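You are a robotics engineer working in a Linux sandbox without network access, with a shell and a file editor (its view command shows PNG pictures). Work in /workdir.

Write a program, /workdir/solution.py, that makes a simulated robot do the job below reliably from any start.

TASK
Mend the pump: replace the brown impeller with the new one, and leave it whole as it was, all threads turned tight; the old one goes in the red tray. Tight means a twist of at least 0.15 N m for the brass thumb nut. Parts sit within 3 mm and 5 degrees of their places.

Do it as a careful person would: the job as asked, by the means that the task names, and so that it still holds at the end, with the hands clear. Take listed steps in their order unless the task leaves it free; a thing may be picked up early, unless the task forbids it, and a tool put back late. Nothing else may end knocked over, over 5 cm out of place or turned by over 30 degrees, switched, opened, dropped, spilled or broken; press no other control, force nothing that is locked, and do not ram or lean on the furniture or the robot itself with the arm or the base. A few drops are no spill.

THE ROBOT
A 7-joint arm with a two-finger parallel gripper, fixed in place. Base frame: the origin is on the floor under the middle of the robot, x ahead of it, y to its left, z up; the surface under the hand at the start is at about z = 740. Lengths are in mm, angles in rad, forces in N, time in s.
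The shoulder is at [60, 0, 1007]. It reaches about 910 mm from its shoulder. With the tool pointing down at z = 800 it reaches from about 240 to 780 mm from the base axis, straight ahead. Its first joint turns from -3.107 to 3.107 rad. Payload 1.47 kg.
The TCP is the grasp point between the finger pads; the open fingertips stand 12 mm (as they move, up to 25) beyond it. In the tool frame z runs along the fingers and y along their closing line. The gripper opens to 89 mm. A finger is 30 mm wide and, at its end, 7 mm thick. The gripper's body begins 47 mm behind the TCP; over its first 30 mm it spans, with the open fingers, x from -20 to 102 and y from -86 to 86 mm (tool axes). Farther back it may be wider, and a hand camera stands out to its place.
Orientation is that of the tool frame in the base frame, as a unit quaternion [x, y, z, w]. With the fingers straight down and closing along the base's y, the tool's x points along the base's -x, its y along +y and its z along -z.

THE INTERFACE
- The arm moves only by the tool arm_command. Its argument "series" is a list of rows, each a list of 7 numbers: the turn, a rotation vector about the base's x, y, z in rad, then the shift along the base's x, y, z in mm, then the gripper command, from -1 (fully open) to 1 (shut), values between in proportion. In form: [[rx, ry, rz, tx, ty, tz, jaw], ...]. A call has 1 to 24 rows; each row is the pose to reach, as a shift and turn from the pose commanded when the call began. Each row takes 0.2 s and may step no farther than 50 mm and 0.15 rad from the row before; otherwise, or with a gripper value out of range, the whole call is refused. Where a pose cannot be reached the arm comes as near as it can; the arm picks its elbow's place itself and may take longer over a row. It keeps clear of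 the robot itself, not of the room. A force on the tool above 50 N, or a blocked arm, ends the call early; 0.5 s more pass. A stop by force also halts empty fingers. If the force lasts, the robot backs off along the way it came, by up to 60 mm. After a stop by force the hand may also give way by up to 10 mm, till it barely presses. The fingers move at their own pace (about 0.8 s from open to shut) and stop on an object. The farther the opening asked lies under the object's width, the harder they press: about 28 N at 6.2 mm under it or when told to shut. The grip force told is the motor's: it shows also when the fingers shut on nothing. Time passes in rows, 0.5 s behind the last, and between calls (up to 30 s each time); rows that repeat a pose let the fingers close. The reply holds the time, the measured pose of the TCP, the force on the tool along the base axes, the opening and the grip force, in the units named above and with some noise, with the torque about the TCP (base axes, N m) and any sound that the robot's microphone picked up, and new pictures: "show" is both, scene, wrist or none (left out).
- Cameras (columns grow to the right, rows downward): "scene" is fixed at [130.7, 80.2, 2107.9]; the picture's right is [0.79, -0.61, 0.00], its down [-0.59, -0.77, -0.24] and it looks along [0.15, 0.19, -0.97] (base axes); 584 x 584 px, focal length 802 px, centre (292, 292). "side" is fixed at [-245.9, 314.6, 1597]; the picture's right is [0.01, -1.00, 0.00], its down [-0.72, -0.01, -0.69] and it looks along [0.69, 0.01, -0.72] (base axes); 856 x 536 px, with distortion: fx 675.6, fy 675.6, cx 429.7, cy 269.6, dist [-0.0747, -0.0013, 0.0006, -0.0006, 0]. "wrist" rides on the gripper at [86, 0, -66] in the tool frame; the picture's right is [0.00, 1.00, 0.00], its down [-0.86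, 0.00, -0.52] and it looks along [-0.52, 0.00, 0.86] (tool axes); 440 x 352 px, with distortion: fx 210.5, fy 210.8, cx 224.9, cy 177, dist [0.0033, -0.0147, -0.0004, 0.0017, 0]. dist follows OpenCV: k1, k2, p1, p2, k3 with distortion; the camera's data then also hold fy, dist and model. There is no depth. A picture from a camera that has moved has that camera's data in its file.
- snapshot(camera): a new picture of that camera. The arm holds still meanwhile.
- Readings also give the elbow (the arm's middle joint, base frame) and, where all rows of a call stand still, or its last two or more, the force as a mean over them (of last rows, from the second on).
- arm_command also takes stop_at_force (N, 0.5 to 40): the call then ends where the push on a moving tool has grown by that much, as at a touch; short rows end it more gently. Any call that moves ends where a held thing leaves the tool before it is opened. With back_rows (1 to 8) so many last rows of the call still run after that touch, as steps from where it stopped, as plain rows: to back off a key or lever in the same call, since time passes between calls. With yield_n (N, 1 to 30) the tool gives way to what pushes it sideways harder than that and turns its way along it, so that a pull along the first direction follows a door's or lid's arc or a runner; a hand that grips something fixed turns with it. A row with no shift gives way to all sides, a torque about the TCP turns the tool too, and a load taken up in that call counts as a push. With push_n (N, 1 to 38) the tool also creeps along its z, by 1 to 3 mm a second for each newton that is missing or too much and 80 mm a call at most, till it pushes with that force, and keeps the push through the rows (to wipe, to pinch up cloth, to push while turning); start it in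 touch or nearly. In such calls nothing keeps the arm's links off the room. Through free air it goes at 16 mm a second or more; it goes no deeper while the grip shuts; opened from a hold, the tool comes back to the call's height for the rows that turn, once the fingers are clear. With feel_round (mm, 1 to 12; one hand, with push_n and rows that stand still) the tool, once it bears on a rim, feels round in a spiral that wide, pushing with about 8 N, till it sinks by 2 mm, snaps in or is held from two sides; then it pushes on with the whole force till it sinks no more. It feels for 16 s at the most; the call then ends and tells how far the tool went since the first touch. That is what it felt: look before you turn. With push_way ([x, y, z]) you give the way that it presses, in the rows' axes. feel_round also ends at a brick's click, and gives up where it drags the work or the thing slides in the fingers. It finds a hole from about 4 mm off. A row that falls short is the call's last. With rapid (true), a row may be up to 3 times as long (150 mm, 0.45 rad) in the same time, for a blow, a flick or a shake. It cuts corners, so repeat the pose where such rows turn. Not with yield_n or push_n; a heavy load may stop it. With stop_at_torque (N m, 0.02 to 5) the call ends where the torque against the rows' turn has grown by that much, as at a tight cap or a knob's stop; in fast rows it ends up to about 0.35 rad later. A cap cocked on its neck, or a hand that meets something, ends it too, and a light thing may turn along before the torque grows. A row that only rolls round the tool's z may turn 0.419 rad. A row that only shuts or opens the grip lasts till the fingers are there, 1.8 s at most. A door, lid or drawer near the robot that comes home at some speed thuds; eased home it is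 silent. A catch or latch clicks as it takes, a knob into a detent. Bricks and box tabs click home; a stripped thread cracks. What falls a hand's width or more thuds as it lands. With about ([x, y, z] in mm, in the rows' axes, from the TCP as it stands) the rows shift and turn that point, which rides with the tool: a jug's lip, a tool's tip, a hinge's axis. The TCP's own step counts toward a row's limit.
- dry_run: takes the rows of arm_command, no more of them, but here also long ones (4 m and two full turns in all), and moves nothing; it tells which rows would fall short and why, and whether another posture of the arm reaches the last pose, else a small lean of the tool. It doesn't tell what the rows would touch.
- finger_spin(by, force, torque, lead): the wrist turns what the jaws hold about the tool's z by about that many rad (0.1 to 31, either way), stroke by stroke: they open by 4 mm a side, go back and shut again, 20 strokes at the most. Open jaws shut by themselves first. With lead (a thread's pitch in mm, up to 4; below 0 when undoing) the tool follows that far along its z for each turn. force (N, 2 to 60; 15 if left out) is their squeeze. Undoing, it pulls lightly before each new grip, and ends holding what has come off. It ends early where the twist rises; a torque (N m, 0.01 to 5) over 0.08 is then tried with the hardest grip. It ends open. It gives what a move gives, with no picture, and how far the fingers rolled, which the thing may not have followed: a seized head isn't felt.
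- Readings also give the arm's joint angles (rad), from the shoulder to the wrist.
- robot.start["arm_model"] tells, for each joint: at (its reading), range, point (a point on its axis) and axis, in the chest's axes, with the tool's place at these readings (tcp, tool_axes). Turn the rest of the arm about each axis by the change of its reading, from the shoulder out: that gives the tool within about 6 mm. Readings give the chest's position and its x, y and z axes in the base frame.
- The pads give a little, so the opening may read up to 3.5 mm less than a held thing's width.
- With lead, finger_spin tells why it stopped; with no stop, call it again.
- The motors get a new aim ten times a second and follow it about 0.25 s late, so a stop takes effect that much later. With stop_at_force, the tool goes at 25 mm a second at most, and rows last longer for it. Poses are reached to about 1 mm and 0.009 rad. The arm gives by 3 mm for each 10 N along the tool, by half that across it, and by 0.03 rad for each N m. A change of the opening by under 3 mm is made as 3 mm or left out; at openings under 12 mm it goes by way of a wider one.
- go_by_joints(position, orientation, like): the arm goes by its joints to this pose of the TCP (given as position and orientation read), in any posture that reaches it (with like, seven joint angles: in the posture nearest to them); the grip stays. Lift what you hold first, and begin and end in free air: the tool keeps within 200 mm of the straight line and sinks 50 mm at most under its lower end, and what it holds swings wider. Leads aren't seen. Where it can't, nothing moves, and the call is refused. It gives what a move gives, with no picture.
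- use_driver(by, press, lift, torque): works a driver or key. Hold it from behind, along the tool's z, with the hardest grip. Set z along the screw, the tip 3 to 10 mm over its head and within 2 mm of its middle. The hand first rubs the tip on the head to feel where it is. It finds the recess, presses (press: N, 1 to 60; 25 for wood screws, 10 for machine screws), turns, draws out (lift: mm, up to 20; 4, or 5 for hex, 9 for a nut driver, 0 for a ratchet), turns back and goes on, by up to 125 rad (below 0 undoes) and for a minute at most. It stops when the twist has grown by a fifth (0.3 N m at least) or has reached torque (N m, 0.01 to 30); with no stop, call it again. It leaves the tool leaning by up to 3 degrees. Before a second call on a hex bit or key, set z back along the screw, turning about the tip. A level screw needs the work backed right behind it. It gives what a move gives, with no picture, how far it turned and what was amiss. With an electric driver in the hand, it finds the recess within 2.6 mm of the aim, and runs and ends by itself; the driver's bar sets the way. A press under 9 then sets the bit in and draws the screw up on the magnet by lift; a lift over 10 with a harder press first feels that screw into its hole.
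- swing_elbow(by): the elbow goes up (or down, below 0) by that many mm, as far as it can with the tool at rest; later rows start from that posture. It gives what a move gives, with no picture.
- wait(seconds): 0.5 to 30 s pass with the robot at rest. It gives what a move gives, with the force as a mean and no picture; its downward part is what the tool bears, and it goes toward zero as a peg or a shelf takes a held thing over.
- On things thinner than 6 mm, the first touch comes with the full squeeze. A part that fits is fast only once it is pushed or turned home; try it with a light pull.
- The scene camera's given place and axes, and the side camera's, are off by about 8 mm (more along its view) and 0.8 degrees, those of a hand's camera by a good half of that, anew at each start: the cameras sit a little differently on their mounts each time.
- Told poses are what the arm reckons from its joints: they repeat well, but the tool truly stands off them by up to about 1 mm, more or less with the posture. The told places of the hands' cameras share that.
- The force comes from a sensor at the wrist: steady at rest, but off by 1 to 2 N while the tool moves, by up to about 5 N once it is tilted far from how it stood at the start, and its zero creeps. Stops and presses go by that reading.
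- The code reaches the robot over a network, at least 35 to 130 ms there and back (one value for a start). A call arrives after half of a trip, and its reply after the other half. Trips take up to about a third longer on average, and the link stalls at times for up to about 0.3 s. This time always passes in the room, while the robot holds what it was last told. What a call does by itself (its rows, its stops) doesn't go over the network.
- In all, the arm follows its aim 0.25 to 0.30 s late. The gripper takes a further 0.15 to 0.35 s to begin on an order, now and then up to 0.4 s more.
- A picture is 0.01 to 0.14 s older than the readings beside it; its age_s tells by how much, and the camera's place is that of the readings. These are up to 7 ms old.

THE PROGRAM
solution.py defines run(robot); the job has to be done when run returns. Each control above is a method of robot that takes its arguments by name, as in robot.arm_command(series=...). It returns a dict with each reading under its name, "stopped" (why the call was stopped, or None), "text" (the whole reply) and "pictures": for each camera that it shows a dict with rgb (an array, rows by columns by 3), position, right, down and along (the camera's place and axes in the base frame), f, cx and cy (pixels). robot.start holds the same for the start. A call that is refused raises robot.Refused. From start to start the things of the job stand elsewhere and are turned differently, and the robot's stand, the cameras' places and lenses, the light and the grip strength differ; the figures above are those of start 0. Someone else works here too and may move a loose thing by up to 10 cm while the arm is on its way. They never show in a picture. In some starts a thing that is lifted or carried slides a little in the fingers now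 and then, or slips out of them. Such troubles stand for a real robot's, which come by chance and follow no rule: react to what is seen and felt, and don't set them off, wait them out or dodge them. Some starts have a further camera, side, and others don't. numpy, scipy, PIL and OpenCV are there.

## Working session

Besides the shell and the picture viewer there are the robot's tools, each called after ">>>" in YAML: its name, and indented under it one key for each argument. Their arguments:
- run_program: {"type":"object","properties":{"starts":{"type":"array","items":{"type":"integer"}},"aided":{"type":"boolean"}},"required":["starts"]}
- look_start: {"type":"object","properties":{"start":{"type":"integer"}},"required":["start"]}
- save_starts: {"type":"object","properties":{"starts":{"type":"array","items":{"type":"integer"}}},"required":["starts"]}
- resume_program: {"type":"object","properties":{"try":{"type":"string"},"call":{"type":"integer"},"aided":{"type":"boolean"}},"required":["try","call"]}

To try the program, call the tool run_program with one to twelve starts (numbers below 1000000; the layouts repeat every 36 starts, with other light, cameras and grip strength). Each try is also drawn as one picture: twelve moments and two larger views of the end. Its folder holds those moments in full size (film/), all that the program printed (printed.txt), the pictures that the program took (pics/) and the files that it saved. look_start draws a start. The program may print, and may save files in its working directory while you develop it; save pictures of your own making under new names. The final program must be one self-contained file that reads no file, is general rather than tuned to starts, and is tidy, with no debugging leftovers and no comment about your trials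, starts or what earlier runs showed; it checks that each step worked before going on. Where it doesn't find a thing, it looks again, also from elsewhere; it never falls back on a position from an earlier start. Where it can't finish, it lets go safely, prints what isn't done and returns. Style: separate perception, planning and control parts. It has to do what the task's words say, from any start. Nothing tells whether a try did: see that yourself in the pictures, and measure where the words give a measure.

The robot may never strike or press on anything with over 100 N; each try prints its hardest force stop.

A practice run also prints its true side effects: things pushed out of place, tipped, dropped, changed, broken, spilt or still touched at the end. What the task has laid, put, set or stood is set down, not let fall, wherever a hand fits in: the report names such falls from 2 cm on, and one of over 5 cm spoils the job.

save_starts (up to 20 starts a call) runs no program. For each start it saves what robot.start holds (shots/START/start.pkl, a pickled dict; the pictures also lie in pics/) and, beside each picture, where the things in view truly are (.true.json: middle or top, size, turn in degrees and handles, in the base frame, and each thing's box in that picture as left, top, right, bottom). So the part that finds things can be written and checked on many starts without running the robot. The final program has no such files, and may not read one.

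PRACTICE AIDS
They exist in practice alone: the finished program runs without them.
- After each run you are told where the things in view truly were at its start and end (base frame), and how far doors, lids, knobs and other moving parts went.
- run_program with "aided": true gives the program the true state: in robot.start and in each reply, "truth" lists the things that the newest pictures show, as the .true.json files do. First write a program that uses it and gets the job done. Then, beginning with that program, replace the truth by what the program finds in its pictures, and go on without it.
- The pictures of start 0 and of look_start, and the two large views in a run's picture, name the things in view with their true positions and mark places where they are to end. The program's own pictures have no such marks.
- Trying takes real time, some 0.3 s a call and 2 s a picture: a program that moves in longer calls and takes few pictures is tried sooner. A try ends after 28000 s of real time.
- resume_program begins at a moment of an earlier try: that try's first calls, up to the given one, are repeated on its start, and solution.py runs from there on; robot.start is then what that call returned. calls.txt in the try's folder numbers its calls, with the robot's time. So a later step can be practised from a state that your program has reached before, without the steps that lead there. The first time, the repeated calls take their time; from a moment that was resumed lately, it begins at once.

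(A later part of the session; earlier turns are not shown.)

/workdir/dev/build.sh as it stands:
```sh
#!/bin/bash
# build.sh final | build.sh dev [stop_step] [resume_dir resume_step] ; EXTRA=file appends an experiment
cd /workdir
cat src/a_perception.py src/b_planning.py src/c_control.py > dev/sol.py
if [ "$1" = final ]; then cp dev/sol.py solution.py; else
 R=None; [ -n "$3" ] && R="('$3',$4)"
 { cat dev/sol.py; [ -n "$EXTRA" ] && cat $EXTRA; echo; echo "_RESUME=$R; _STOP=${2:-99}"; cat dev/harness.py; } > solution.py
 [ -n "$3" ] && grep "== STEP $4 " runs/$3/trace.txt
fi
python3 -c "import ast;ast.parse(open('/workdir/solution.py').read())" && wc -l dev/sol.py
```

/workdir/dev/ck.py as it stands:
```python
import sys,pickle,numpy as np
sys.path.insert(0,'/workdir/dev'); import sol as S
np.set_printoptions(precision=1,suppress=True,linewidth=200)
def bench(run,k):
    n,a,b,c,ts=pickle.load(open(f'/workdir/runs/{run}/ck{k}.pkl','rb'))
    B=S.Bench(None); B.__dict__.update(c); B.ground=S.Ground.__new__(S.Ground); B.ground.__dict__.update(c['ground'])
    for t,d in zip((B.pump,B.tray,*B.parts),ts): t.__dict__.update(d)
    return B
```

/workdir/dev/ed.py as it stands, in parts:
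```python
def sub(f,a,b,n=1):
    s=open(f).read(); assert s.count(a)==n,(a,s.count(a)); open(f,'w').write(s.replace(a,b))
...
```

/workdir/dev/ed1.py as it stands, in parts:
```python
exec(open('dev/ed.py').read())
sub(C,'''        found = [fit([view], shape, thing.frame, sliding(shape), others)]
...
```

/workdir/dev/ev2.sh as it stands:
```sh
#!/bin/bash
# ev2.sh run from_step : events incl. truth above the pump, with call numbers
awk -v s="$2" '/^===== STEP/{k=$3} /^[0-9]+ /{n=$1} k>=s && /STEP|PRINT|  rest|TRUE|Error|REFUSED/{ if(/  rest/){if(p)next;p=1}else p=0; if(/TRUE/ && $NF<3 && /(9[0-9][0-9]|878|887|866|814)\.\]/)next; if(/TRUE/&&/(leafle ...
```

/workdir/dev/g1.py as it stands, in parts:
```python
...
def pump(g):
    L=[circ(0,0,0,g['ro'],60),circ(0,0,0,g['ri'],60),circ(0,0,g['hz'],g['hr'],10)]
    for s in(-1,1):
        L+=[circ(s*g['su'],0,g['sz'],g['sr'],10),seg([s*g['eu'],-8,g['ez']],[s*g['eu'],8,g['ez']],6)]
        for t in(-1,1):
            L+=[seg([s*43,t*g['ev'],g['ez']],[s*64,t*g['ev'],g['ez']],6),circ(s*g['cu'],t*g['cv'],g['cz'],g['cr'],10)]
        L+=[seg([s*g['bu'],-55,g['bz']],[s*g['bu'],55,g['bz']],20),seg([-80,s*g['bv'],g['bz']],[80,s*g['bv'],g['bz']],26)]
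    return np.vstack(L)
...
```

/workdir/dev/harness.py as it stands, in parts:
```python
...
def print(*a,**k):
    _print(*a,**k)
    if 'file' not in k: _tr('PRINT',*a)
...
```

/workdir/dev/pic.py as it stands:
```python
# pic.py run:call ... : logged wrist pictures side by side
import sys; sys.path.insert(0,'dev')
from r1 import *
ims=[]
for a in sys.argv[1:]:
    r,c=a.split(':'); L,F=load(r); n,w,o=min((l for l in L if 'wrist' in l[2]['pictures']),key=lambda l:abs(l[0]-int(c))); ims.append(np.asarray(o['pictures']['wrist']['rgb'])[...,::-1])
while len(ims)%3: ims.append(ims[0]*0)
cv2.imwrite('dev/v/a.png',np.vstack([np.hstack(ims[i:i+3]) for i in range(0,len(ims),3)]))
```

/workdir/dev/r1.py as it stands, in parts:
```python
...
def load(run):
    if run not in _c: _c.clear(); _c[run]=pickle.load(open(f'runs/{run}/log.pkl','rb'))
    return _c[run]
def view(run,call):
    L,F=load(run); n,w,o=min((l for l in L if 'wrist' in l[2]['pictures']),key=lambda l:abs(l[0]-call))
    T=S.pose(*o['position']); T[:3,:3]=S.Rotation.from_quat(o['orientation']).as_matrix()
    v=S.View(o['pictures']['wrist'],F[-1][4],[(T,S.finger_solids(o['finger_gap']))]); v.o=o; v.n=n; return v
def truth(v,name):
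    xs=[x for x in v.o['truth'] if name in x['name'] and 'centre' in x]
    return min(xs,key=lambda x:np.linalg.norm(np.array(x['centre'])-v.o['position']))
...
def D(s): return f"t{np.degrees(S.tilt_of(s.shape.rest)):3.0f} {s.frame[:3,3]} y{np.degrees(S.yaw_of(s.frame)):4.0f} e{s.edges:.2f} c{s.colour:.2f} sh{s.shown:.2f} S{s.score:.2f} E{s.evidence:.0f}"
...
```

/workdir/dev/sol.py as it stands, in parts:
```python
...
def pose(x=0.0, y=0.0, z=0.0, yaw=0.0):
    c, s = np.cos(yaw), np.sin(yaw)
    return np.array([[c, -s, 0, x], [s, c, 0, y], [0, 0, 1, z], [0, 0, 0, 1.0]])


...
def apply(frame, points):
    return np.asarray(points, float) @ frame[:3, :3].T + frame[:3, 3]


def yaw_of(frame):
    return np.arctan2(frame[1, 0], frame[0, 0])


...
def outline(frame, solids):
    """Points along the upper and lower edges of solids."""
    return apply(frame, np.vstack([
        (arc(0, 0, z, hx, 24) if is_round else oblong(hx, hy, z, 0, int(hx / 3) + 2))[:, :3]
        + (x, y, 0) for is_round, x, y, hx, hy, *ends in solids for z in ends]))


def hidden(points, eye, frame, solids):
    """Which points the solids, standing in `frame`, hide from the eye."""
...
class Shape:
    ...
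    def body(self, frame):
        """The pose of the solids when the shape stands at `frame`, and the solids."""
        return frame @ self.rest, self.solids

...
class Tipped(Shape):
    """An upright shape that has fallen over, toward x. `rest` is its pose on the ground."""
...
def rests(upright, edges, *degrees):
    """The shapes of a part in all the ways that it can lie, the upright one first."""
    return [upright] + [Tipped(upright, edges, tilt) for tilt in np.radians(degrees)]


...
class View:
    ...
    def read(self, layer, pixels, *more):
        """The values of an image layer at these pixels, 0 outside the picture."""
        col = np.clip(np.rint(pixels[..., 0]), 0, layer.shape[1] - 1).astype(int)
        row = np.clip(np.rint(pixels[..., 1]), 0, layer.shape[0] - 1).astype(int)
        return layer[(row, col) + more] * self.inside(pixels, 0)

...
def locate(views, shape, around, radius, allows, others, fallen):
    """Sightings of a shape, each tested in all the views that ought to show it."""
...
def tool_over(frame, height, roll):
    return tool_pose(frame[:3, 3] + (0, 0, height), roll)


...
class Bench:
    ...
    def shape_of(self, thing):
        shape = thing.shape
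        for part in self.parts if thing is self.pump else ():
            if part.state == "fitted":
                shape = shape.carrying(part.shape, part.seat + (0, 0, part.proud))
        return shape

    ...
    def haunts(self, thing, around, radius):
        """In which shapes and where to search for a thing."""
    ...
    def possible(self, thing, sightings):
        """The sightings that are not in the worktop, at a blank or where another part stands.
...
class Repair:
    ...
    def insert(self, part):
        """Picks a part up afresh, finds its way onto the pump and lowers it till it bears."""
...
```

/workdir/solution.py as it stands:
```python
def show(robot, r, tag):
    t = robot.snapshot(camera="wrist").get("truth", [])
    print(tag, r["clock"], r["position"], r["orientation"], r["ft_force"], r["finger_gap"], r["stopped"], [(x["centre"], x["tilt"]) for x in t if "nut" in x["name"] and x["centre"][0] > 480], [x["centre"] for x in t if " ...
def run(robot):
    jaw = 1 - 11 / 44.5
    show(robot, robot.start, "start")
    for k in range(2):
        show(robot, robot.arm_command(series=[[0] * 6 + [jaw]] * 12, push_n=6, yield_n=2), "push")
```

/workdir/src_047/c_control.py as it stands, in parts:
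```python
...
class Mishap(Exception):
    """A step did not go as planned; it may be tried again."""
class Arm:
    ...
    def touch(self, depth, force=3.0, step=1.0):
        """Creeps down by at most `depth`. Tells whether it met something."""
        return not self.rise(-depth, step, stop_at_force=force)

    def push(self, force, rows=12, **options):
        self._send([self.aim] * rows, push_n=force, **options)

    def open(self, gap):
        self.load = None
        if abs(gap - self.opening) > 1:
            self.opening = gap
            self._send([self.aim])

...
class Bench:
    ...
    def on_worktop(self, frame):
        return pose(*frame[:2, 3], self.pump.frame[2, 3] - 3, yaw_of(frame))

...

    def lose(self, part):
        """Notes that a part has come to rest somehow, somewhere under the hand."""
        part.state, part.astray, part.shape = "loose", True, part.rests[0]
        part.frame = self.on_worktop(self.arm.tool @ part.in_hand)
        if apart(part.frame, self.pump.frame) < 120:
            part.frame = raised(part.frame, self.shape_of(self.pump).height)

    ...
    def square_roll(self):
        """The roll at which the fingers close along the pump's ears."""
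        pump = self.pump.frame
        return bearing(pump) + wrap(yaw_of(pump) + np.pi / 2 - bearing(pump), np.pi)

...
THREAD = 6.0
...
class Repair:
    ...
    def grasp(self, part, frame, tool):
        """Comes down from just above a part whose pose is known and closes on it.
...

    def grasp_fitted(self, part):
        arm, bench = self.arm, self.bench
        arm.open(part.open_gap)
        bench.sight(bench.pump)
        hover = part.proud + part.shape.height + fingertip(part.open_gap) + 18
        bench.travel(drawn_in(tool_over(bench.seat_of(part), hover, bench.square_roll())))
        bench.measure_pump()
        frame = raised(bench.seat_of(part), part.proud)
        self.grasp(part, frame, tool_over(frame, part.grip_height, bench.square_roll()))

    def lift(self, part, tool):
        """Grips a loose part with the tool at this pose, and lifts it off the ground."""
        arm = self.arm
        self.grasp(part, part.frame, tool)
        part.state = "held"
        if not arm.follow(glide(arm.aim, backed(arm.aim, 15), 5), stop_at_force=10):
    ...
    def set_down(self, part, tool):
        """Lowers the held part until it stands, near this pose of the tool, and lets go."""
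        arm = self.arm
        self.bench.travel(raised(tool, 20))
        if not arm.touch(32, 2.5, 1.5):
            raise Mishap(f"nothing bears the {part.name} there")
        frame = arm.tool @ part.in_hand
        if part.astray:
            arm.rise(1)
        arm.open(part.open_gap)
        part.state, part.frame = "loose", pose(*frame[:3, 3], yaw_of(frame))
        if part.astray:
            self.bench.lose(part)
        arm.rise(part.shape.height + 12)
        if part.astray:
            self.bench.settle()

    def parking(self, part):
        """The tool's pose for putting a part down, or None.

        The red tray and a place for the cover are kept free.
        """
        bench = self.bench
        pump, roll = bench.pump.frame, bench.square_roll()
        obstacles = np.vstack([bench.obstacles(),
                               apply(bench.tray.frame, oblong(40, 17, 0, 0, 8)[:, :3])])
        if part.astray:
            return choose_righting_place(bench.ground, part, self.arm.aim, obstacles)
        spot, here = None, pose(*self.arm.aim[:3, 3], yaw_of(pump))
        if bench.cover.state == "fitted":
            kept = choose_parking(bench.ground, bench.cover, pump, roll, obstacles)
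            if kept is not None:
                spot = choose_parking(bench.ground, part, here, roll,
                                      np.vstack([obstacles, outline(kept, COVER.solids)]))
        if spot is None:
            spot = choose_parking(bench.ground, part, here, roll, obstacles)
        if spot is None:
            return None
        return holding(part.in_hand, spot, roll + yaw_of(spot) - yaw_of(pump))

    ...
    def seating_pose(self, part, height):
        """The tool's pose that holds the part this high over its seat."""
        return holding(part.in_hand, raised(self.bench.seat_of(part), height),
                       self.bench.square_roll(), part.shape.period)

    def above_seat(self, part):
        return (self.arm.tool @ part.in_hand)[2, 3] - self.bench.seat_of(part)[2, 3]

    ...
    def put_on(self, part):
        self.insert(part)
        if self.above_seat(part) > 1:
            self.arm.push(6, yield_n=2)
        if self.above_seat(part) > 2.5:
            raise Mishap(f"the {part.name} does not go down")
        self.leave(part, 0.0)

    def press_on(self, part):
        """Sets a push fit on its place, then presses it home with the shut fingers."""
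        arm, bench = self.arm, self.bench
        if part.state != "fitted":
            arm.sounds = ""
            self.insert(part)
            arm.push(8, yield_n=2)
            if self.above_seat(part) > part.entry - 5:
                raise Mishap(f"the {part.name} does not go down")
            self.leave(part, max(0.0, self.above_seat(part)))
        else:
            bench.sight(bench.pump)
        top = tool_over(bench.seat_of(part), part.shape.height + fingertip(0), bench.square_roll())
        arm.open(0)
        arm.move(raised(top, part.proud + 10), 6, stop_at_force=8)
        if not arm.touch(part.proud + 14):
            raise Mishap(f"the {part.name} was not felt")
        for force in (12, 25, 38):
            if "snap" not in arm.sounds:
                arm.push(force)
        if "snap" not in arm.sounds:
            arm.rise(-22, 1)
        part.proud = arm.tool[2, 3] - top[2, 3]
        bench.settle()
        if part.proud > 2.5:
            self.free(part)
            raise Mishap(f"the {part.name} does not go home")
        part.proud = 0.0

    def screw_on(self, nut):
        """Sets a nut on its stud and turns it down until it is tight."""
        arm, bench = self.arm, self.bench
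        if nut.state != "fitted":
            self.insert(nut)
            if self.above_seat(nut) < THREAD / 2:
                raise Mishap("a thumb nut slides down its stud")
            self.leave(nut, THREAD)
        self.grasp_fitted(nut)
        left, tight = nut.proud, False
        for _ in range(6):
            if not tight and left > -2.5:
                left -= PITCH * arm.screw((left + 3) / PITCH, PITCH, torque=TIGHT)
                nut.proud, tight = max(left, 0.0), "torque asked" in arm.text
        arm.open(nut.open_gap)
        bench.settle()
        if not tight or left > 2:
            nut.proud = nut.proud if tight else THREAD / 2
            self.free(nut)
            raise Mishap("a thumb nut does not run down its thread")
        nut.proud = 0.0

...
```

```bash
cd /workdir && cp dev/final_047.py solution.py; cat dev/x_top.py; cat dev/x_drop.py; cat dev/slips.py; python3 dev/slips.py 2>&1 | tail -60 | cut -c1-170
```

```text
_rng=np.random.default_rng(int(__import__('time').time()*1000)%100000)
_ins=Repair.insert; _cnt={}
def _insert(self, part):
    arm,b=self.arm,self.bench; k=_cnt.get(id(part),0)
    if part is not b.cover and k<2 and part.state!='held':
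        self.pick_up(part); way=(part.frame-b.seat_of(part))[:2,3]; b.sight(b.pump)
        _cnt[id(part)]=k+1
        d=0 if _rng.random()<.3 else _rng.uniform(3,55)
        if np.linalg.norm(way)<100: way=np.array([1.,-1])
        t=pose(*(way/np.linalg.norm(way)*d))@self.seating_pose(part,part.entry+10)
        b.travel(lifted(t,b.travel_height()-(0 if d else _rng.uniform(0,20))))
        arm.open(part.open_gap); raise Mishap(f'DROP {d:.0f}')
    _ins(self,part)
Repair.insert=_insert
_rng=np.random.default_rng(int(__import__('time').time()*1000)%100000)
_trav=Bench.travel; _cnt={}
def _travel(self,target):
    arm,part=self.arm,self.held()
    if part is not None and part is not self.cover and not part.astray and apart(arm.aim,target)>60:
        k=_cnt.get(id(part),0)
        if k<1 and _rng.random()<(.4 if part in self.nuts else .6):
            cs=arch(arm.aim,target,part,self.pump.frame[2,3]+30,self.obstacles())
            near=[i for i,c in enumerate(cs) if apart(c,self.pump.frame)<135 and i>0]
            if near:
                _cnt[id(part)]=k+1; i=_rng.choice(near); arm.move(cs[i],12,cs[:i],stop_at_force=12)
                for lean in sorted(_rng.uniform(-.5,.5,2),key=lambda a:-abs(a)):
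                    t=cs[i]@pitch(lean)
                    if clearance(t,part.open_gap,self.obstacles())>8 and spare_reach(t)>15: arm.move(t,12,stop_at_force=12); break
                arm.open(part.open_gap); raise Mishap(f'DROP {np.rint(apply(np.linalg.inv(self.pump.frame),arm.aim[:3,3]))} {lean:.1f}')
    _trav(self,target)
Bench.travel=_travel
import re,glob,sys
seen=set()
for f in sorted(glob.glob('runs/*/trace.txt')):
    if len(sys.argv)>1 and f<'runs/'+sys.argv[1]: continue
    L=open(f).read().split('\n')
    for i,l in enumerate(L):
        if 'left the tool' in l or ('slipped' in l and 'left the tool' not in L[i-1]):
            j=i
            while j>0 and ' p=[' not in L[j]: j-=1
            k=j-1
            while k>0 and ' p=[' not in L[k]: k-=1
            p=re.search(r'p=\[([^]]*)\]',L[j]).group(1); q=re.search(r'p=\[([^]]*)\]',L[k]).group(1)
            g=[x for x in L[:i] if 'grasped' in x]
            name=g[-1].split()[1:3] if g else ['?','?']
            row=re.search(r'row (\d+)',L[j]); n=re.search(r' n=(\d+)',L[j]).group(1)
            key=name[1] if name[0] in('thumb','new','brown') else name[0]
            t=[x for x in L[i:i+14] if 'TRUE' in x and key in x]
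            print(f[5:-10],key[:4],L[j].split()[1][-22:],'from',re.sub(r'\.\d','',q),'at',re.sub(r'\.\d','',p),f'row {row and row.group(1)}/{n}','->',[re.sub(r'\s+',' ',re.sub(r'.*\[|\]|\.(?!\d)','',x)) for x in t[-1:]])
032_start2 nut recover.settle from 251,408,781 at 251,409,803 row 3/11 -> []
032_start2 nut overhead.travel.move from 561,213,786 at 562,213,917 row 5/14 -> ['283 503 878 -45.0 0']
032_start30 nut set_down.travel.move from 621,300,942 at 620,301,916 row 5/24 -> ['610 312 752 -134.0 90']
032_start5 stra set_down.travel.move from 545,223,943 at 544,223,837 row 18/24 -> ['549 209 756 -82.0 0']
032_start5 nut overhead.travel.move from 165,626,781 at 164,625,896 row 5/17 -> ['204 623 747 -4.0 180']
033_start12 nut recover.settle from 249,549,780 at 251,549,813 row 4/12 -> []
033_start3 nut recover.settle from 272,455,781 at 273,455,805 row 3/11 -> []
033_start35 impe grasp.grip.open from 604,555,776 at 607,555,788 row 1/1 -> ['667 167 946 -55.0 101']
033_start35 nut travel.move from 727,81,789 at 395,394,948 row 24/24 -> ['388 538 878 -45.0 0']
033_start35 nut recover.settle from 588,446,784 at 587,446,806 row 3/11 -> ['586 467 757 6.0 180']
033_start5 nut set_down.travel.move from 617,131,940 at 617,131,880 row 11/24 -> ['618 130 747 159.0 0']
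034_start11 nut free.settle.straighten from 255,529,979 at 253,529,972 row None/0 -> ['210 534 878 133.0 180']
034_start11 nut set_down.travel.move from 450,217,944 at 440,226,920 row 5/24 -> ['477 410 747 31.0 180']
034_start17 nut recover.settle from 556,484,785 at 553,472,800 row 3/14 -> ['352 574 878 -45.0 0']
034_start20 nut overhead.travel.move from 333,500,794 at 338,495,944 row 8/24 -> ['365 506 753 -139.0 180']
034_start20 nut lift from 686,223,773 at 685,232,790 row 4/4 -> ['389 608 878 -45.0 0']
034_start20 nut lift from 705,183,773 at 703,191,789 row 4/4 -> []
034_start20 nut travel.move from 702,194,788 at 670,257,940 row 6/11 -> ['829 522 752 -111.0 90']
034_start30 impe set_down.travel.move from 257,661,801 at 255,654,962 row 7/24 -> ['280 687 761 147.0 131']
034_start30 stra travel.move from 623,271,785 at 595,350,955 row 9/22 -> ['626 231 756 -8.0 180']
034_start30 stra set_down.travel.move from 644,232,953 at 644,233,953 row 3/8 -> ['555 351 756 -36.0 180']
034_start30 stra recover.settle from 644,233,953 at 649,219,993 row None/5 -> ['555 351 756 -36.0 180']
034_start30 nut travel.move from 549,257,789 at 584,237,871 row 4/24 -> ['604 224 747 45.0 180']
034_start30 nut travel.move from 704,209,784 at 464,381,940 row 20/24 -> ['344 627 878 -45.0 0']
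034_start30 nut overhead.travel.move from 426,393,945 at 562,244,945 row 11/17 -> ['552 262 752 114.0 90']
034_start30 nut stand_up.lift from 559,265,770 at 562,267,785 row 4/4 -> ['589 276 747 158.0 180']
034_start30 nut recover.settle from 583,262,776 at 576,253,791 row 3/14 -> []
034_start30 nut set_down.travel.move from 702,174,785 at 702,175,910 row 5/19 -> ['344 627 878 -45.0 0']
034_start30 nut overhead.travel.move from 672,138,784 at 700,134,943 row 19/24 -> []
034_start5 impe travel.move from 574,190,794 at 577,231,926 row 6/24 -> ['664 371 755 153.0 0']
034_start9 stra set_down.travel.move from 554,198,956 at 554,198,835 row 21/24 -> ['557 265 756 159.0 0']
034_start9 stra recover.settle from 554,198,835 at 554,197,997 row None/10 -> ['557 265 756 159.0 0']
035_start102 nut overhead.travel.move from 336,606,979 at 495,442,961 row 8/17 -> ['465 476 753 119.0 0']
035_start102 nut overhead.travel.move from 680,250,783 at 679,250,917 row 6/22 -> []
035_start103 nut set_down.travel.move from 530,230,941 at 530,230,854 row 15/24 -> ['475 286 747 134.0 0']
035_start106 nut overhead.travel.move from 325,459,980 at 439,213,940 row 10/10 -> [' 596 -925 17 65.0 90']
035_start107 nut overhead.travel.move from 388,535,980 at 728,41,940 row 21/21 -> ['713 134 747 136.0 0']
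036_start102 nut looks.travel.move from 484,471,874 at 484,471,826 row 9/10 -> ['484 473 753 101.0 0']
036_start28 nut insert.travel.move from 131,600,790 at 132,600,856 row 7/23 -> []
036_start5 nut insert.travel.move from 241,584,790 at 255,555,926 row 15/21 -> ['254 554 753 -156.0 0']
037_start110 nut looks.travel.move from 412,226,792 at 464,214,810 row 12/22 -> [' 1232 -1428 12 28.0 90']
037_start113 nut looks.travel.move from 495,245,817 at 523,208,817 row 5/6 -> ['627 295 747 13.0 0']
038_start121 nut insert.travel.move from 281,635,795 at 292,626,890 row 10/21 -> ['290 629 753 161.0 0']
040_start131 cove looks.travel.move from 286,597,880 at 218,646,821 row 13/13 -> ['217 647 752 36.0 0']
040_start131 nut insert.travel.move from 298,560,790 at 325,553,910 row 14/24 -> ['336 555 758 87.0 90']
040_start131 nut insert.travel.move from 698,119,784 at 621,223,817 row 17/24 -> ['628 216 747 -31.0 0']
040_start132 nut looks.travel.move from 416,562,981 at 341,602,861 row 21/24 -> ['341 601 753 -13.0 0']
040_start134 nut looks.travel.move from 247,632,895 at 247,632,817 row 14/14 -> ['248 632 753 19.0 0']
040_start136 nut insert.travel.move from 169,653,791 at 177,638,833 row 6/21 -> ['174 645 753 -166.0 0']
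040_start136 nut insert.travel.move from 173,644,790 at 174,644,834 row 5/23 -> ['207 634 753 -50.0 180']
040_start138 nut set_down.travel.move from 473,376,816 at 474,376,804 row 3/3 -> ['473 377 753 157.0 0']
040_start138 impe insert.travel.move from 257,660,801 at 264,657,882 row 8/24 -> []
040_start203 stra insert.travel.move from 270,527,792 at 270,527,843 row 5/24 -> []
041_start139 stra looks.travel.move from 286,569,926 at 317,416,877 row 24/24 -> ['354 443 762 -171.0 0']
045_start1080 stra looks.travel.move from 364,308,866 at 365,302,820 row 4/4 -> ['373 331 762 -91.0 0']
046_start151 nut looks.travel.move from 583,303,784 at 553,298,808 row 17/24 -> ['580 337 747 -174.0 180']
046_start151 nut looks.travel.move from 580,325,785 at 548,297,810 row 22/22 -> []
046_start154 impe pick_up.stand_up.lift from 380,372,784 at 389,367,799 row 4/4 -> ['389 381 761 -19.0 131']
049_start212 stra set_down.travel.move from 666,298,820 at 666,298,808 row 19/19 -> ['678 302 756 -7.0 0']
049_start212 nut insert.travel.move from 319,543,790 at 411,519,944 row 24/24 -> ['418 408 753 -164.0 0']
```

```bash
cd /workdir && for s in 150 155 156; do echo "#### $s"; dev/ev2.sh 046_start$s 6 | cut -c1-2600 | head -3; done; cat dev/s3.py
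```

```text
#### 150

STEP 6 put the brown impeller in the red tray  |267: DROP [ 29 0 200] -0.3. | TRUE brown impeller [333 595 881] -43.0 55 |299: rest t131 [353.5 554.4 753.0] yaw=-46.6 tilt=0.5 S=0.5 E=-1 |299: NW |325: NW |357: rest t180 [597.1 661.4 739.6] yaw=-42.6 tilt=0.2 S=0.3 E=-8 |357: NW |389: rest t131 [363.8 565.6 757.8] yaw=-45.3 tilt=19.5 S=0.5 E=1 |392: the hand met something on its way. |423: rest t180 [603.2 645.9 759.5] yaw=-41.2 tilt=18.5 S=0.4 E=-3 |423: NW |449: NW |482: rest t131 [340.7 560.5 758.8] yaw=-45.7 tilt=1.7 S=0.4 E=-6 |482: NW |514: rest t90 [251.8 613.8 755.7] yaw=43.8 tilt=17.6 S=0.4 E=-14 |514: NW |540: NW |572: rest t0 [332.2 544.5 743.2] yaw=-107.5 tilt=0.4 S=0.0 E=-6 |572: NW |604: rest t90 [341.2 558.4 760.7] yaw=-47.2 tilt=0.6 S=0.0 E=-12 |604: NW |628: the brown impeller is not to be seen. |654: NW |686: rest t90 [608.2 661.6 744.0] yaw=43.9 tilt=27.6 S=0.6 E=11 |693: the fingers closed to 0.0 mm, not on the part. |718: NW |718:PRINT Not done: put the brown impeller in the red tray; press on the new impeller; put on the co
STEP 99 draw the hand clear 
#### 155

STEP 6 put the brown impeller in the red tray  |316: DROP [ 95 3 200] -0.3. | TRUE brown impeller [280 497 773] -44.0 29 |348: rest t90 [487.9 623.3 742.0] yaw=-136.0 tilt=3.0 S=0.4 E=-19 |348: NW |380: rest t90 [248.0 502.7 754.7] yaw=-31.8 tilt=19.7 S=0.4 E=-9 |380: NW |412: rest t131 [263.6 522.8 761.9] yaw=-45.7 tilt=3.2 S=0.3 E=-15 |412: NW |444: rest t131 [263.4 503.4 733.8] yaw=176.6 tilt=1.6 S=0.4 E=-8 |444: NW |476: rest t90 [540.3 569.8 733.5 ] yaw=44.7 tilt=0.2 S=0.1 E=-42 |476: NW |508: rest t131 [251.0 499.8 755.0] yaw=-43.9 tilt=22.6 S=0.4 E=-12 |508: NW |541: rest t180 [210.9 533.0 761.6] yaw=44.5 tilt=0.6 S=0.2 E=-12 |541: NW |573: rest t90 [152.2 569.2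 737.3 ] yaw=44.4 tilt=18.7 S=0.6 E=10 |579: the fingers closed to 0.0 mm, not on the part. |611: rest t180 [169.6 590.6 748.2 ] yaw=41.3 tilt=17.7 S=0.4 E=-3 |611: NW |629: rest t90 [170.3 591.7 757.0] yaw=154.3 tilt=0.0 S=0.0 E=-2 |629: NW |661: rest t90 [490.7 622.6 745.0] yaw=56.6 tilt=0.9 S=0.2 E=-36 |661: NW |693: rest t131 [269.2 570.5 737.6] yaw=5.3 tilt=2.0 S=0.3 E=-10 |693: NW |725: rest t90 [183.1 610.7 761.3 ] yaw=115.0 tilt=0.1 S=0.0 E=-12 |725: NW |758: rest t131 [199.5 609.2 759.6] yaw=-57.2 tilt=21.2 S=0.4 E=-5 |758: NW |790: rest t90 [555.2 554.2 732.8] yaw=46.0 tilt=1.9 S=0.2 E=-33 |790: NW |790:PRINT Not done: put the brown impeller in the red tray; press on the new impeller; put on the co
STEP 99 draw the hand clear 
#### 156

STEP 6 put the brown impeller in the red tray  |268: DROP [124 2 197] 0.5. | TRUE brown impeller [408 515 773] -41.0 30 |286: rest t131 [355.9 562.3 765.3] yaw=-56.9 tilt=15.5 S=0.4 E=-5 |286: NW |318: rest t90 [632.3 592.7 747.5] yaw=-164.5 tilt=19.6 S=0.4 E=-8 |318: NW |351: rest t131 [266.6 625.2 751.6] yaw=-31.2 tilt=4.5 S=0.4 E=-15 |351: NW |383: rest t180 [279.3 615.3 759.3] yaw=140.2 tilt=0.2 S=0.5 E=0 |386: the hand met something on its way. |417: rest t90 [561.1 670.5 753.0] yaw=42.1 tilt=20.6 S=0.5 E=-7 |417: NW |450: rest t131 [371.6 597.1 769.1] yaw=119.4 tilt=19.8 S=0.4 E=-5 |450: NW |482: rest t90 [633.0 593.9 749.4] yaw=-162.8 tilt=18.9 S=0.3 E=-11 |482: NW |508: NW |540: rest t131 [360.6 564.8 754.0] yaw=-58.9 tilt=18.0 S=0.6 E=5 |540: NW |572: rest t180 [274.5 619.8 758.9] yaw=140.0 tilt=18.1 S=0.6 E=6 |575: the hand met something on its way. |607: rest t131 [263.6 623.2 751.8] yaw=-25.6 tilt=17.2 S=0.4 E=-10 |607: NW |633: NW |665: rest t90 [606.3 615.1 767.2] yaw=42.1 tilt=18.7 S=0.4 E=-22 |665: NW |691: NW |724: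 rest t0 [413.9 520.7 759.0] yaw=-40.3 tilt=29.8 S=0.7 E=41 | TRUE brown impeller [661 236 803] -104.0 1 | TRUE brown impeller [661 237 755] -104.0 0 |757: rest t0 [662.0 236.8 738.9] yaw=-104.2 tilt=0.5 S=0.7 E=31 | TRUE brown impeller [494 520 765] -105.0 0
STEP 7 press on the new impeller  |794: DROP [ 9 -4 200] 0.4. | TRUE new impeller [338 603 884] 144.0 6 |814: rest t0 [336.9 603.3 868.0] yaw=-36.3 tilt=5.8 S=0.8 E=51 | TRUE new impeller [666 241 804] -66.0 1 | TRUE new impeller [665 241 755] -67.0 0 |847: rest t0 [665.7 241.0 739.2] yaw=113.7 tilt=0.4 S=0.7 E=43 | TRUE new impeller [324 604 896] -45.0 0
# s3.py run step part from to : hunt + tell_rest on logged pictures
import sys,time; sys.path.insert(0,'dev')
from r1 import *
from ck import bench
run,k,name,a,b=sys.argv[1:6]; B=bench(run,int(k)); part={'strainer':B.strainer,'brown':B.old,'new':B.new,'nut0':B.nuts[0],'nut1':B.nuts[1]}[name]
part.state,part.astray='loose',True
L,F=load(run); calls=[l[0] for l in L if int(a)<=l[0]<=int(b) and 'wrist' in l[2]['pictures']]; V=[view(run,c) for c in calls]; print(calls)
x=truth(V[0],name[:3] if 'nut' in name else name); print(x['centre'],x['yaw'],x.get('tilt'))
part.frame=S.pose(x['centre'][0]+10,x['centre'][1]-20,743); t=time.time()
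seen=B.pick_out(part,V[:3],part.frame,200); print('hunt',seen and D(seen),f'{time.time()-t:.0f}s')
if seen:
    t=time.time(); f=S.tell_rest(V[-3:],part.rests,seen.frame,B.others(part)); f.sort(key=lambda s:-s.evidence)
    for s in f[:3]: print('  rest',D(s))
    print(f'{time.time()-t:.0f}s'); cv2.imwrite('dev/v/a.png',np.vstack([np.hstack([crop(v,s,45) for v in V]) for s in (seen,f[0])]))
```

```bash
cd /workdir && python3 - <<'E'
exec(open('dev/ed.py').read())
sub(C,'''    def lose(self, part):
        """Notes that a part has come to rest somehow, somewhere under the hand."""
        part.state, part.astray, part.shape = "loose", True, part.rests[0]
        part.frame = self.on_worktop(self.arm.tool @ part.in_hand)
''','''    def lose(self, part, frame):
        """Notes that a part has come to rest somehow, somewhere under this pose."""
        part.state, part.astray, part.shape = "loose", True, part.rests[0]
        part.frame = self.on_worktop(frame)
''')
sub(C,'''            self.bench.lose(part)
''','''            self.bench.lose(part, frame)
''')
sub(C,'''            bench.lose(part)
''','''            bench.lose(part, arm.tool @ part.in_hand)
''')
sub(C,'''    def grasp_fitted(self, part):
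        arm, bench = self.arm, self.bench
''','''    def grasp_fitted(self, part):
        """Grips a part on the pump. If the fingers close on nothing, it has fallen off."""
        arm, bench = self.arm, self.bench
''')
sub(C,'''        self.grasp(part, frame, tool_over(frame, part.grip_height, bench.square_roll()))
''','''        try:
            self.grasp(part, frame, tool_over(frame, part.grip_height, bench.square_roll()))
        except Mishap:
            if arm.gap < part.width - 8:
                bench.lose(part, frame)
            raise
''')
sub(C,'''        if not arm.touch(part.proud + 14):
            raise Mishap(f"the {part.name} was not felt")
''','''        if not arm.touch(part.proud + 14):
            bench.lose(part, top)
            raise Mishap(f"the {part.name} was not felt")
''')
sub(C,'''            if self.above_seat(nut) < THREAD / 2:
                raise Mishap("a thumb nut slides down its stud")
''','''            arm.push(6, yield_n=2)
            if not THREAD - 3 < self.above_seat(nut) < THREAD + 2:
                raise Mishap("a thumb nut does not sit on its thread")
''')
sub(C,'''        pump, roll = bench.pump.frame, bench.square_roll()
        obstacles = np.vstack([bench.obstacles(),
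''','''        pump, roll = bench.pump.frame, yaw_of(self.seating_pose(part, 0))
        obstacles = np.vstack([bench.obstacles(),
''')
E
cat dev/ed.py; grep -n "lose(" src/c_control.py; grep -h "screw_on.*slides\|slides down" runs/*/printed.txt | sort | uniq -c; grep -l "above_seat thumb nut -2.74" runs/*/trace.txt
```

```text
def sub(f,a,b,n=1):
    s=open(f).read(); assert s.count(a)==n,(a,s.count(a)); open(f,'w').write(s.replace(a,b))
A,P,C='src/a_perception.py','src/b_planning.py','src/c_control.py'
246:    def lose(self, part, frame):
568:                bench.lose(part, frame)
658:            self.bench.lose(part, frame)
844:            bench.lose(part, top)
888:            bench.lose(part, arm.tool @ part.in_hand)
runs/023_start14/trace.txt
```

```bash
cd /workdir && dev/build.sh final && cat dev/ck.py && cat > dev/s11.py <<'E'
# s11.py run step part from : the hunt's candidates with and without a leaning rest
import sys,time; sys.path.insert(0,'dev')
from r1 import *
from ck import bench
run,k,name,a=sys.argv[1:5]; B=bench(run,int(k)); part={'strainer':B.strainer,'brown':B.old,'new':B.new,'nut0':B.nuts[0],'nut1':B.nuts[1]}[name]
part.state,part.astray='loose',True
L,F=load(run); calls=[l[0] for l in L if int(a)<=l[0] and 'wrist' in l[2]['pictures']][:3]; V=[view(run,c) for c in calls]; print(run,calls)
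x=[truth(v,name[:3] if 'nut' in name else name) for v in V if any(name in t['name'] for t in v.o['truth'])][0]; print(x['centre'],x['yaw'],x.get('tilt'))
part.frame=S.pose(x['centre'][0]+10,x['centre'][1]-20,743); t=time.time()
up=part.rests[0]; part.rests=part.rests+[S.Tipped(up,part.rests[1].own_edges if len(sys.argv)>6 else up.edges,np.radians(float(d))) for d in sys.argv[5].split(',')]
others=B.others(part)
found=[seen for haunt in B.haunts(part,part.frame,200) for seen in S.locate(V,*haunt,others,True)]
pump=B.shape_of(B.pump).body(B.pump.frame)
for s in B.possible(part,found)[:7]:
    pen=S.hidden(S.outline(*s.shape.body(s.frame)),S.apply(s.frame,(0,0,s.shape.height)),*pump).mean()
    print('  ',D(s),f'pen {pen:.2f} d {np.linalg.norm(s.frame[:2,3]-x["centre"][:2]):.0f}')
print(f'{time.time()-t:.0f}s')
E
(python3 dev/s11.py 046_start155 6 brown 316 33 ; python3 dev/s11.py 046_start150 6 brown 267 33) > dev/v/o1.txt 2>&1 & python3 dev/s11.py 046_start156 6 brown 268 33; wait; cat dev/v/o1.txt
```

```text
1870 dev/sol.py
import sys,pickle,numpy as np
sys.path.insert(0,'/workdir/dev'); import sol as S
np.set_printoptions(precision=1,suppress=True,linewidth=200)
def bench(run,k):
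    n,a,b,c,ts=pickle.load(open(f'/workdir/runs/{run}/ck{k}.pkl','rb'))
    B=S.Bench(None); B.__dict__.update(c); B.ground=S.Ground.__new__(S.Ground); B.ground.__dict__.update(c['ground'])
    for t,d in zip((B.pump,B.tray,*B.parts),ts): t.__dict__.update(d)
    return B
046_start156 [274, 276, 278]
[408.0, 515.0, 773.0] -41.0 30
   t 33 [404.2 519.  744.2] y-156 e0.75 c0.92 sh0.97 S0.72 E58 pen 0.00 d 6
   t 33 [404.2 519.  744.2] y-156 e0.75 c0.92 sh0.97 S0.72 E58 pen 0.00 d 6
   t 90 [376.3 558.  756.5] y 135 e0.68 c0.94 sh0.74 S0.66 E15 pen 0.25 d 53
   t 90 [389.3 600.2 758.4] y-134 e0.74 c0.90 sh0.46 S0.53 E7 pen 0.19 d 87
   t 90 [395.4 578.7 763.2] y 136 e0.57 c0.86 sh0.75 S0.52 E-4 pen 0.25 d 65
   t 90 [368.4 549.  760.5] y 138 e0.54 c0.86 sh0.86 S0.50 E-9 pen 0.21 d 52
   t 90 [362.6 542.5 761.8] y 140 e0.51 c0.96 sh0.82 S0.49 E-9 pen 0.21 d 53
11s
046_start155 [322, 324, 326]
[280.0, 497.0, 773.0] -44.0 29
   t 33 [279.4 495.7 744.8] y -47 e0.64 c0.90 sh0.75 S0.61 E15 pen 0.00 d 1
   t 33 [279.5 495.8 744.1] y -45 e0.64 c0.86 sh0.86 S0.58 E7 pen 0.00 d 1
   t  0 [271.3 499.2 742.6] y  23 e0.50 c1.00 sh0.53 S0.50 E-6 pen 0.30 d 9
   t131 [268.6 506.1 745.7] y  70 e0.51 c0.95 sh0.68 S0.49 E-6 pen 0.27 d 15
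   t 90 [281.  495.7 733.9] y -49 e0.48 c0.95 sh0.53 S0.47 E-8 pen 0.03 d 2
   t180 [273.4 502.6 732.1] y  -0 e0.52 c0.80 sh0.74 S0.45 E-9 pen 0.10 d 9
   t180 [240.8 502.  753.3] y -45 e0.47 c0.84 sh0.72 S0.43 E-11 pen 0.58 d 39
10s
046_start150 [273, 275, 277]
[333.0, 595.0, 881.0] -43.0 55
   t 90 [333.9 573.2 760.1] y 130 e0.74 c1.00 sh0.33 S0.55 E6 pen 1.00 d 22
   t 90 [355.  541.  759.3] y 133 e0.68 c0.73 sh0.48 S0.43 E1 pen 0.25 d 58
11s
```

```bash
cd /workdir && (python3 dev/s11.py 046_start155 6 brown 316 30 r; python3 dev/s11.py 046_start150 6 brown 267 30,55 r) > dev/v/o1.txt 2>&1 & cd /workdir; python3 dev/s11.py 046_start156 6 brown 268 30 r | head -6; wait; cat dev/v/o1.txt; python3 dev/pic.py 046_start150:273 046_start150:275 046_start150:277 046_start155:322 046_start155:324 046_start155:326
```

```text
046_start156 [274, 276, 278]
[408.0, 515.0, 773.0] -41.0 30
   t 30 [407.2 515.  744.5] y-138 e0.78 c0.93 sh0.93 S0.75 E40 pen 0.00 d 1
   t 90 [376.3 558.  756.5] y 135 e0.68 c0.94 sh0.74 S0.66 E15 pen 0.25 d 53
   t 90 [389.3 600.2 758.4] y-134 e0.74 c0.90 sh0.46 S0.53 E7 pen 0.19 d 87
   t 90 [395.4 578.7 763.2] y 136 e0.57 c0.86 sh0.75 S0.52 E-4 pen 0.25 d 65
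046_start155 [322, 324, 326]
[280.0, 497.0, 773.0] -44.0 29
   t 30 [278.1 496.3 745.3] y -49 e0.66 c0.91 sh0.74 S0.63 E12 pen 0.00 d 2
   t 30 [278.6 496.1 744.7] y -47 e0.62 c0.87 sh0.82 S0.57 E3 pen 0.00 d 2
   t  0 [271.3 499.2 742.6] y  23 e0.50 c1.00 sh0.53 S0.50 E-6 pen 0.30 d 9
   t131 [268.6 506.1 745.7] y  70 e0.51 c0.95 sh0.68 S0.49 E-6 pen 0.27 d 15
   t 90 [281.  495.7 733.9] y -49 e0.48 c0.95 sh0.53 S0.47 E-8 pen 0.03 d 2
   t 30 [264.5 493.5 733.4] y-117 e0.51 c0.86 sh0.69 S0.46 E-12 pen 0.27 d 16
   t 30 [264.4 493.7 733.9] y-117 e0.51 c0.85 sh0.69 S0.46 E-13 pen 0.27 d 16
10s
046_start150 [273, 275, 277]
[333.0, 595.0, 881.0] -43.0 55
   t 90 [333.9 573.2 760.1] y 130 e0.74 c1.00 sh0.33 S0.55 E6 pen 1.00 d 22
   t 90 [355.  541.  759.3] y 133 e0.68 c0.73 sh0.48 S0.43 E1 pen 0.25 d 58
14s
```

View /workdir/dev/v/a.png

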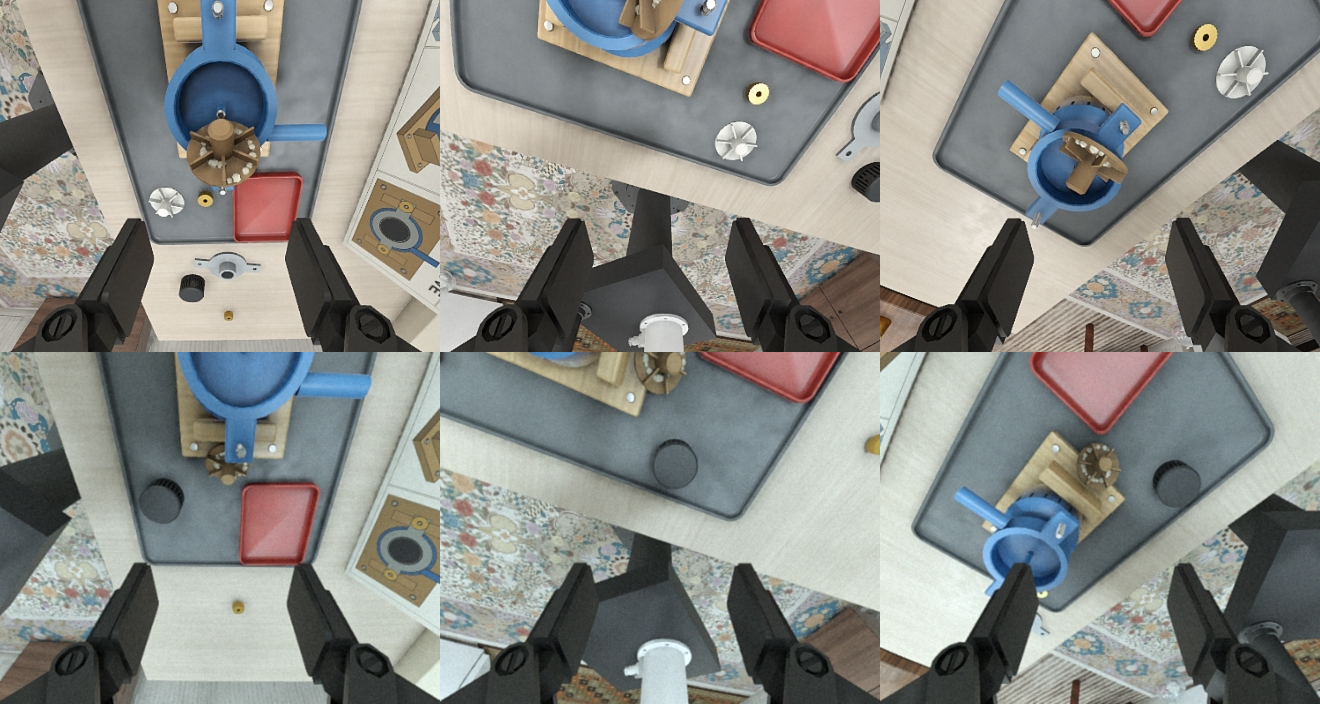

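```bash
cd /workdir && sed -i 's/^found=\[seen for haunt in B.haunts(part,part.frame,200)/found=[seen for haunt in B.haunts(part,part.frame,200)+[(sh,S.raised(B.pump.frame,S.RIM_Z-14),30,None) for sh in part.rests]/' dev/s11.py && (python3 dev/s11.py 046_start150 6 brown 267 30,55 r) > dev/v/o1.txt 2>&1 & cd /workdir; sleep 1; python3 dev/s11.py 046_start150 6 brown 267 33 r; wait; cat dev/v/o1.txt; grep -h "TRUE.*impeller" runs/0[234]*/trace.txt | sed 's/[][]/ /g' | awk '$NF>8 {z=$(NF-2); k=(z>840&&z<895)?"top":(z<790?"low":"air"); if(k!="air") print k, int($NF/5+.5)*5}' | sort | uniq -c | sort -k2,2 -k3n | awk '{printf "%s%s:%s ",$2,$3,$1}'
```

```text
046_start150 [273, 275, 277]
[333.0, 595.0, 881.0] -43.0 55
   t 90 [333.9 573.2 760.1] y 130 e0.74 c1.00 sh0.33 S0.55 E6 pen 1.00 d 22
   t 33 [333.9 595.  861.1] y 130 e0.54 c0.67 sh0.87 S0.44 E-14 pen 0.00 d 1
   t 90 [355.  541.  759.3] y 133 e0.68 c0.73 sh0.48 S0.43 E1 pen 0.25 d 58
15s
046_start150 [273, 275, 277]
[333.0, 595.0, 881.0] -43.0 55
   t 55 [332.7 594.5 851.2] y 137 e0.69 c0.83 sh0.89 S0.62 E9 pen 0.12 d 1
   t 90 [333.9 573.2 760.1] y 130 e0.74 c1.00 sh0.33 S0.55 E6 pen 1.00 d 22
   t 30 [336.3 593.1 859. ] y 127 e0.51 c0.76 sh0.94 S0.43 E-15 pen 0.02 d 4
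   t 90 [355.  541.  759.3] y 133 e0.68 c0.73 sh0.48 S0.43 E1 pen 0.25 d 58
19s
low10:1 low15:1 low20:4 low30:2 low90:1 low130:27 low135:1 top15:1 top20:1 top25:2 top45:2 top55:1 
```

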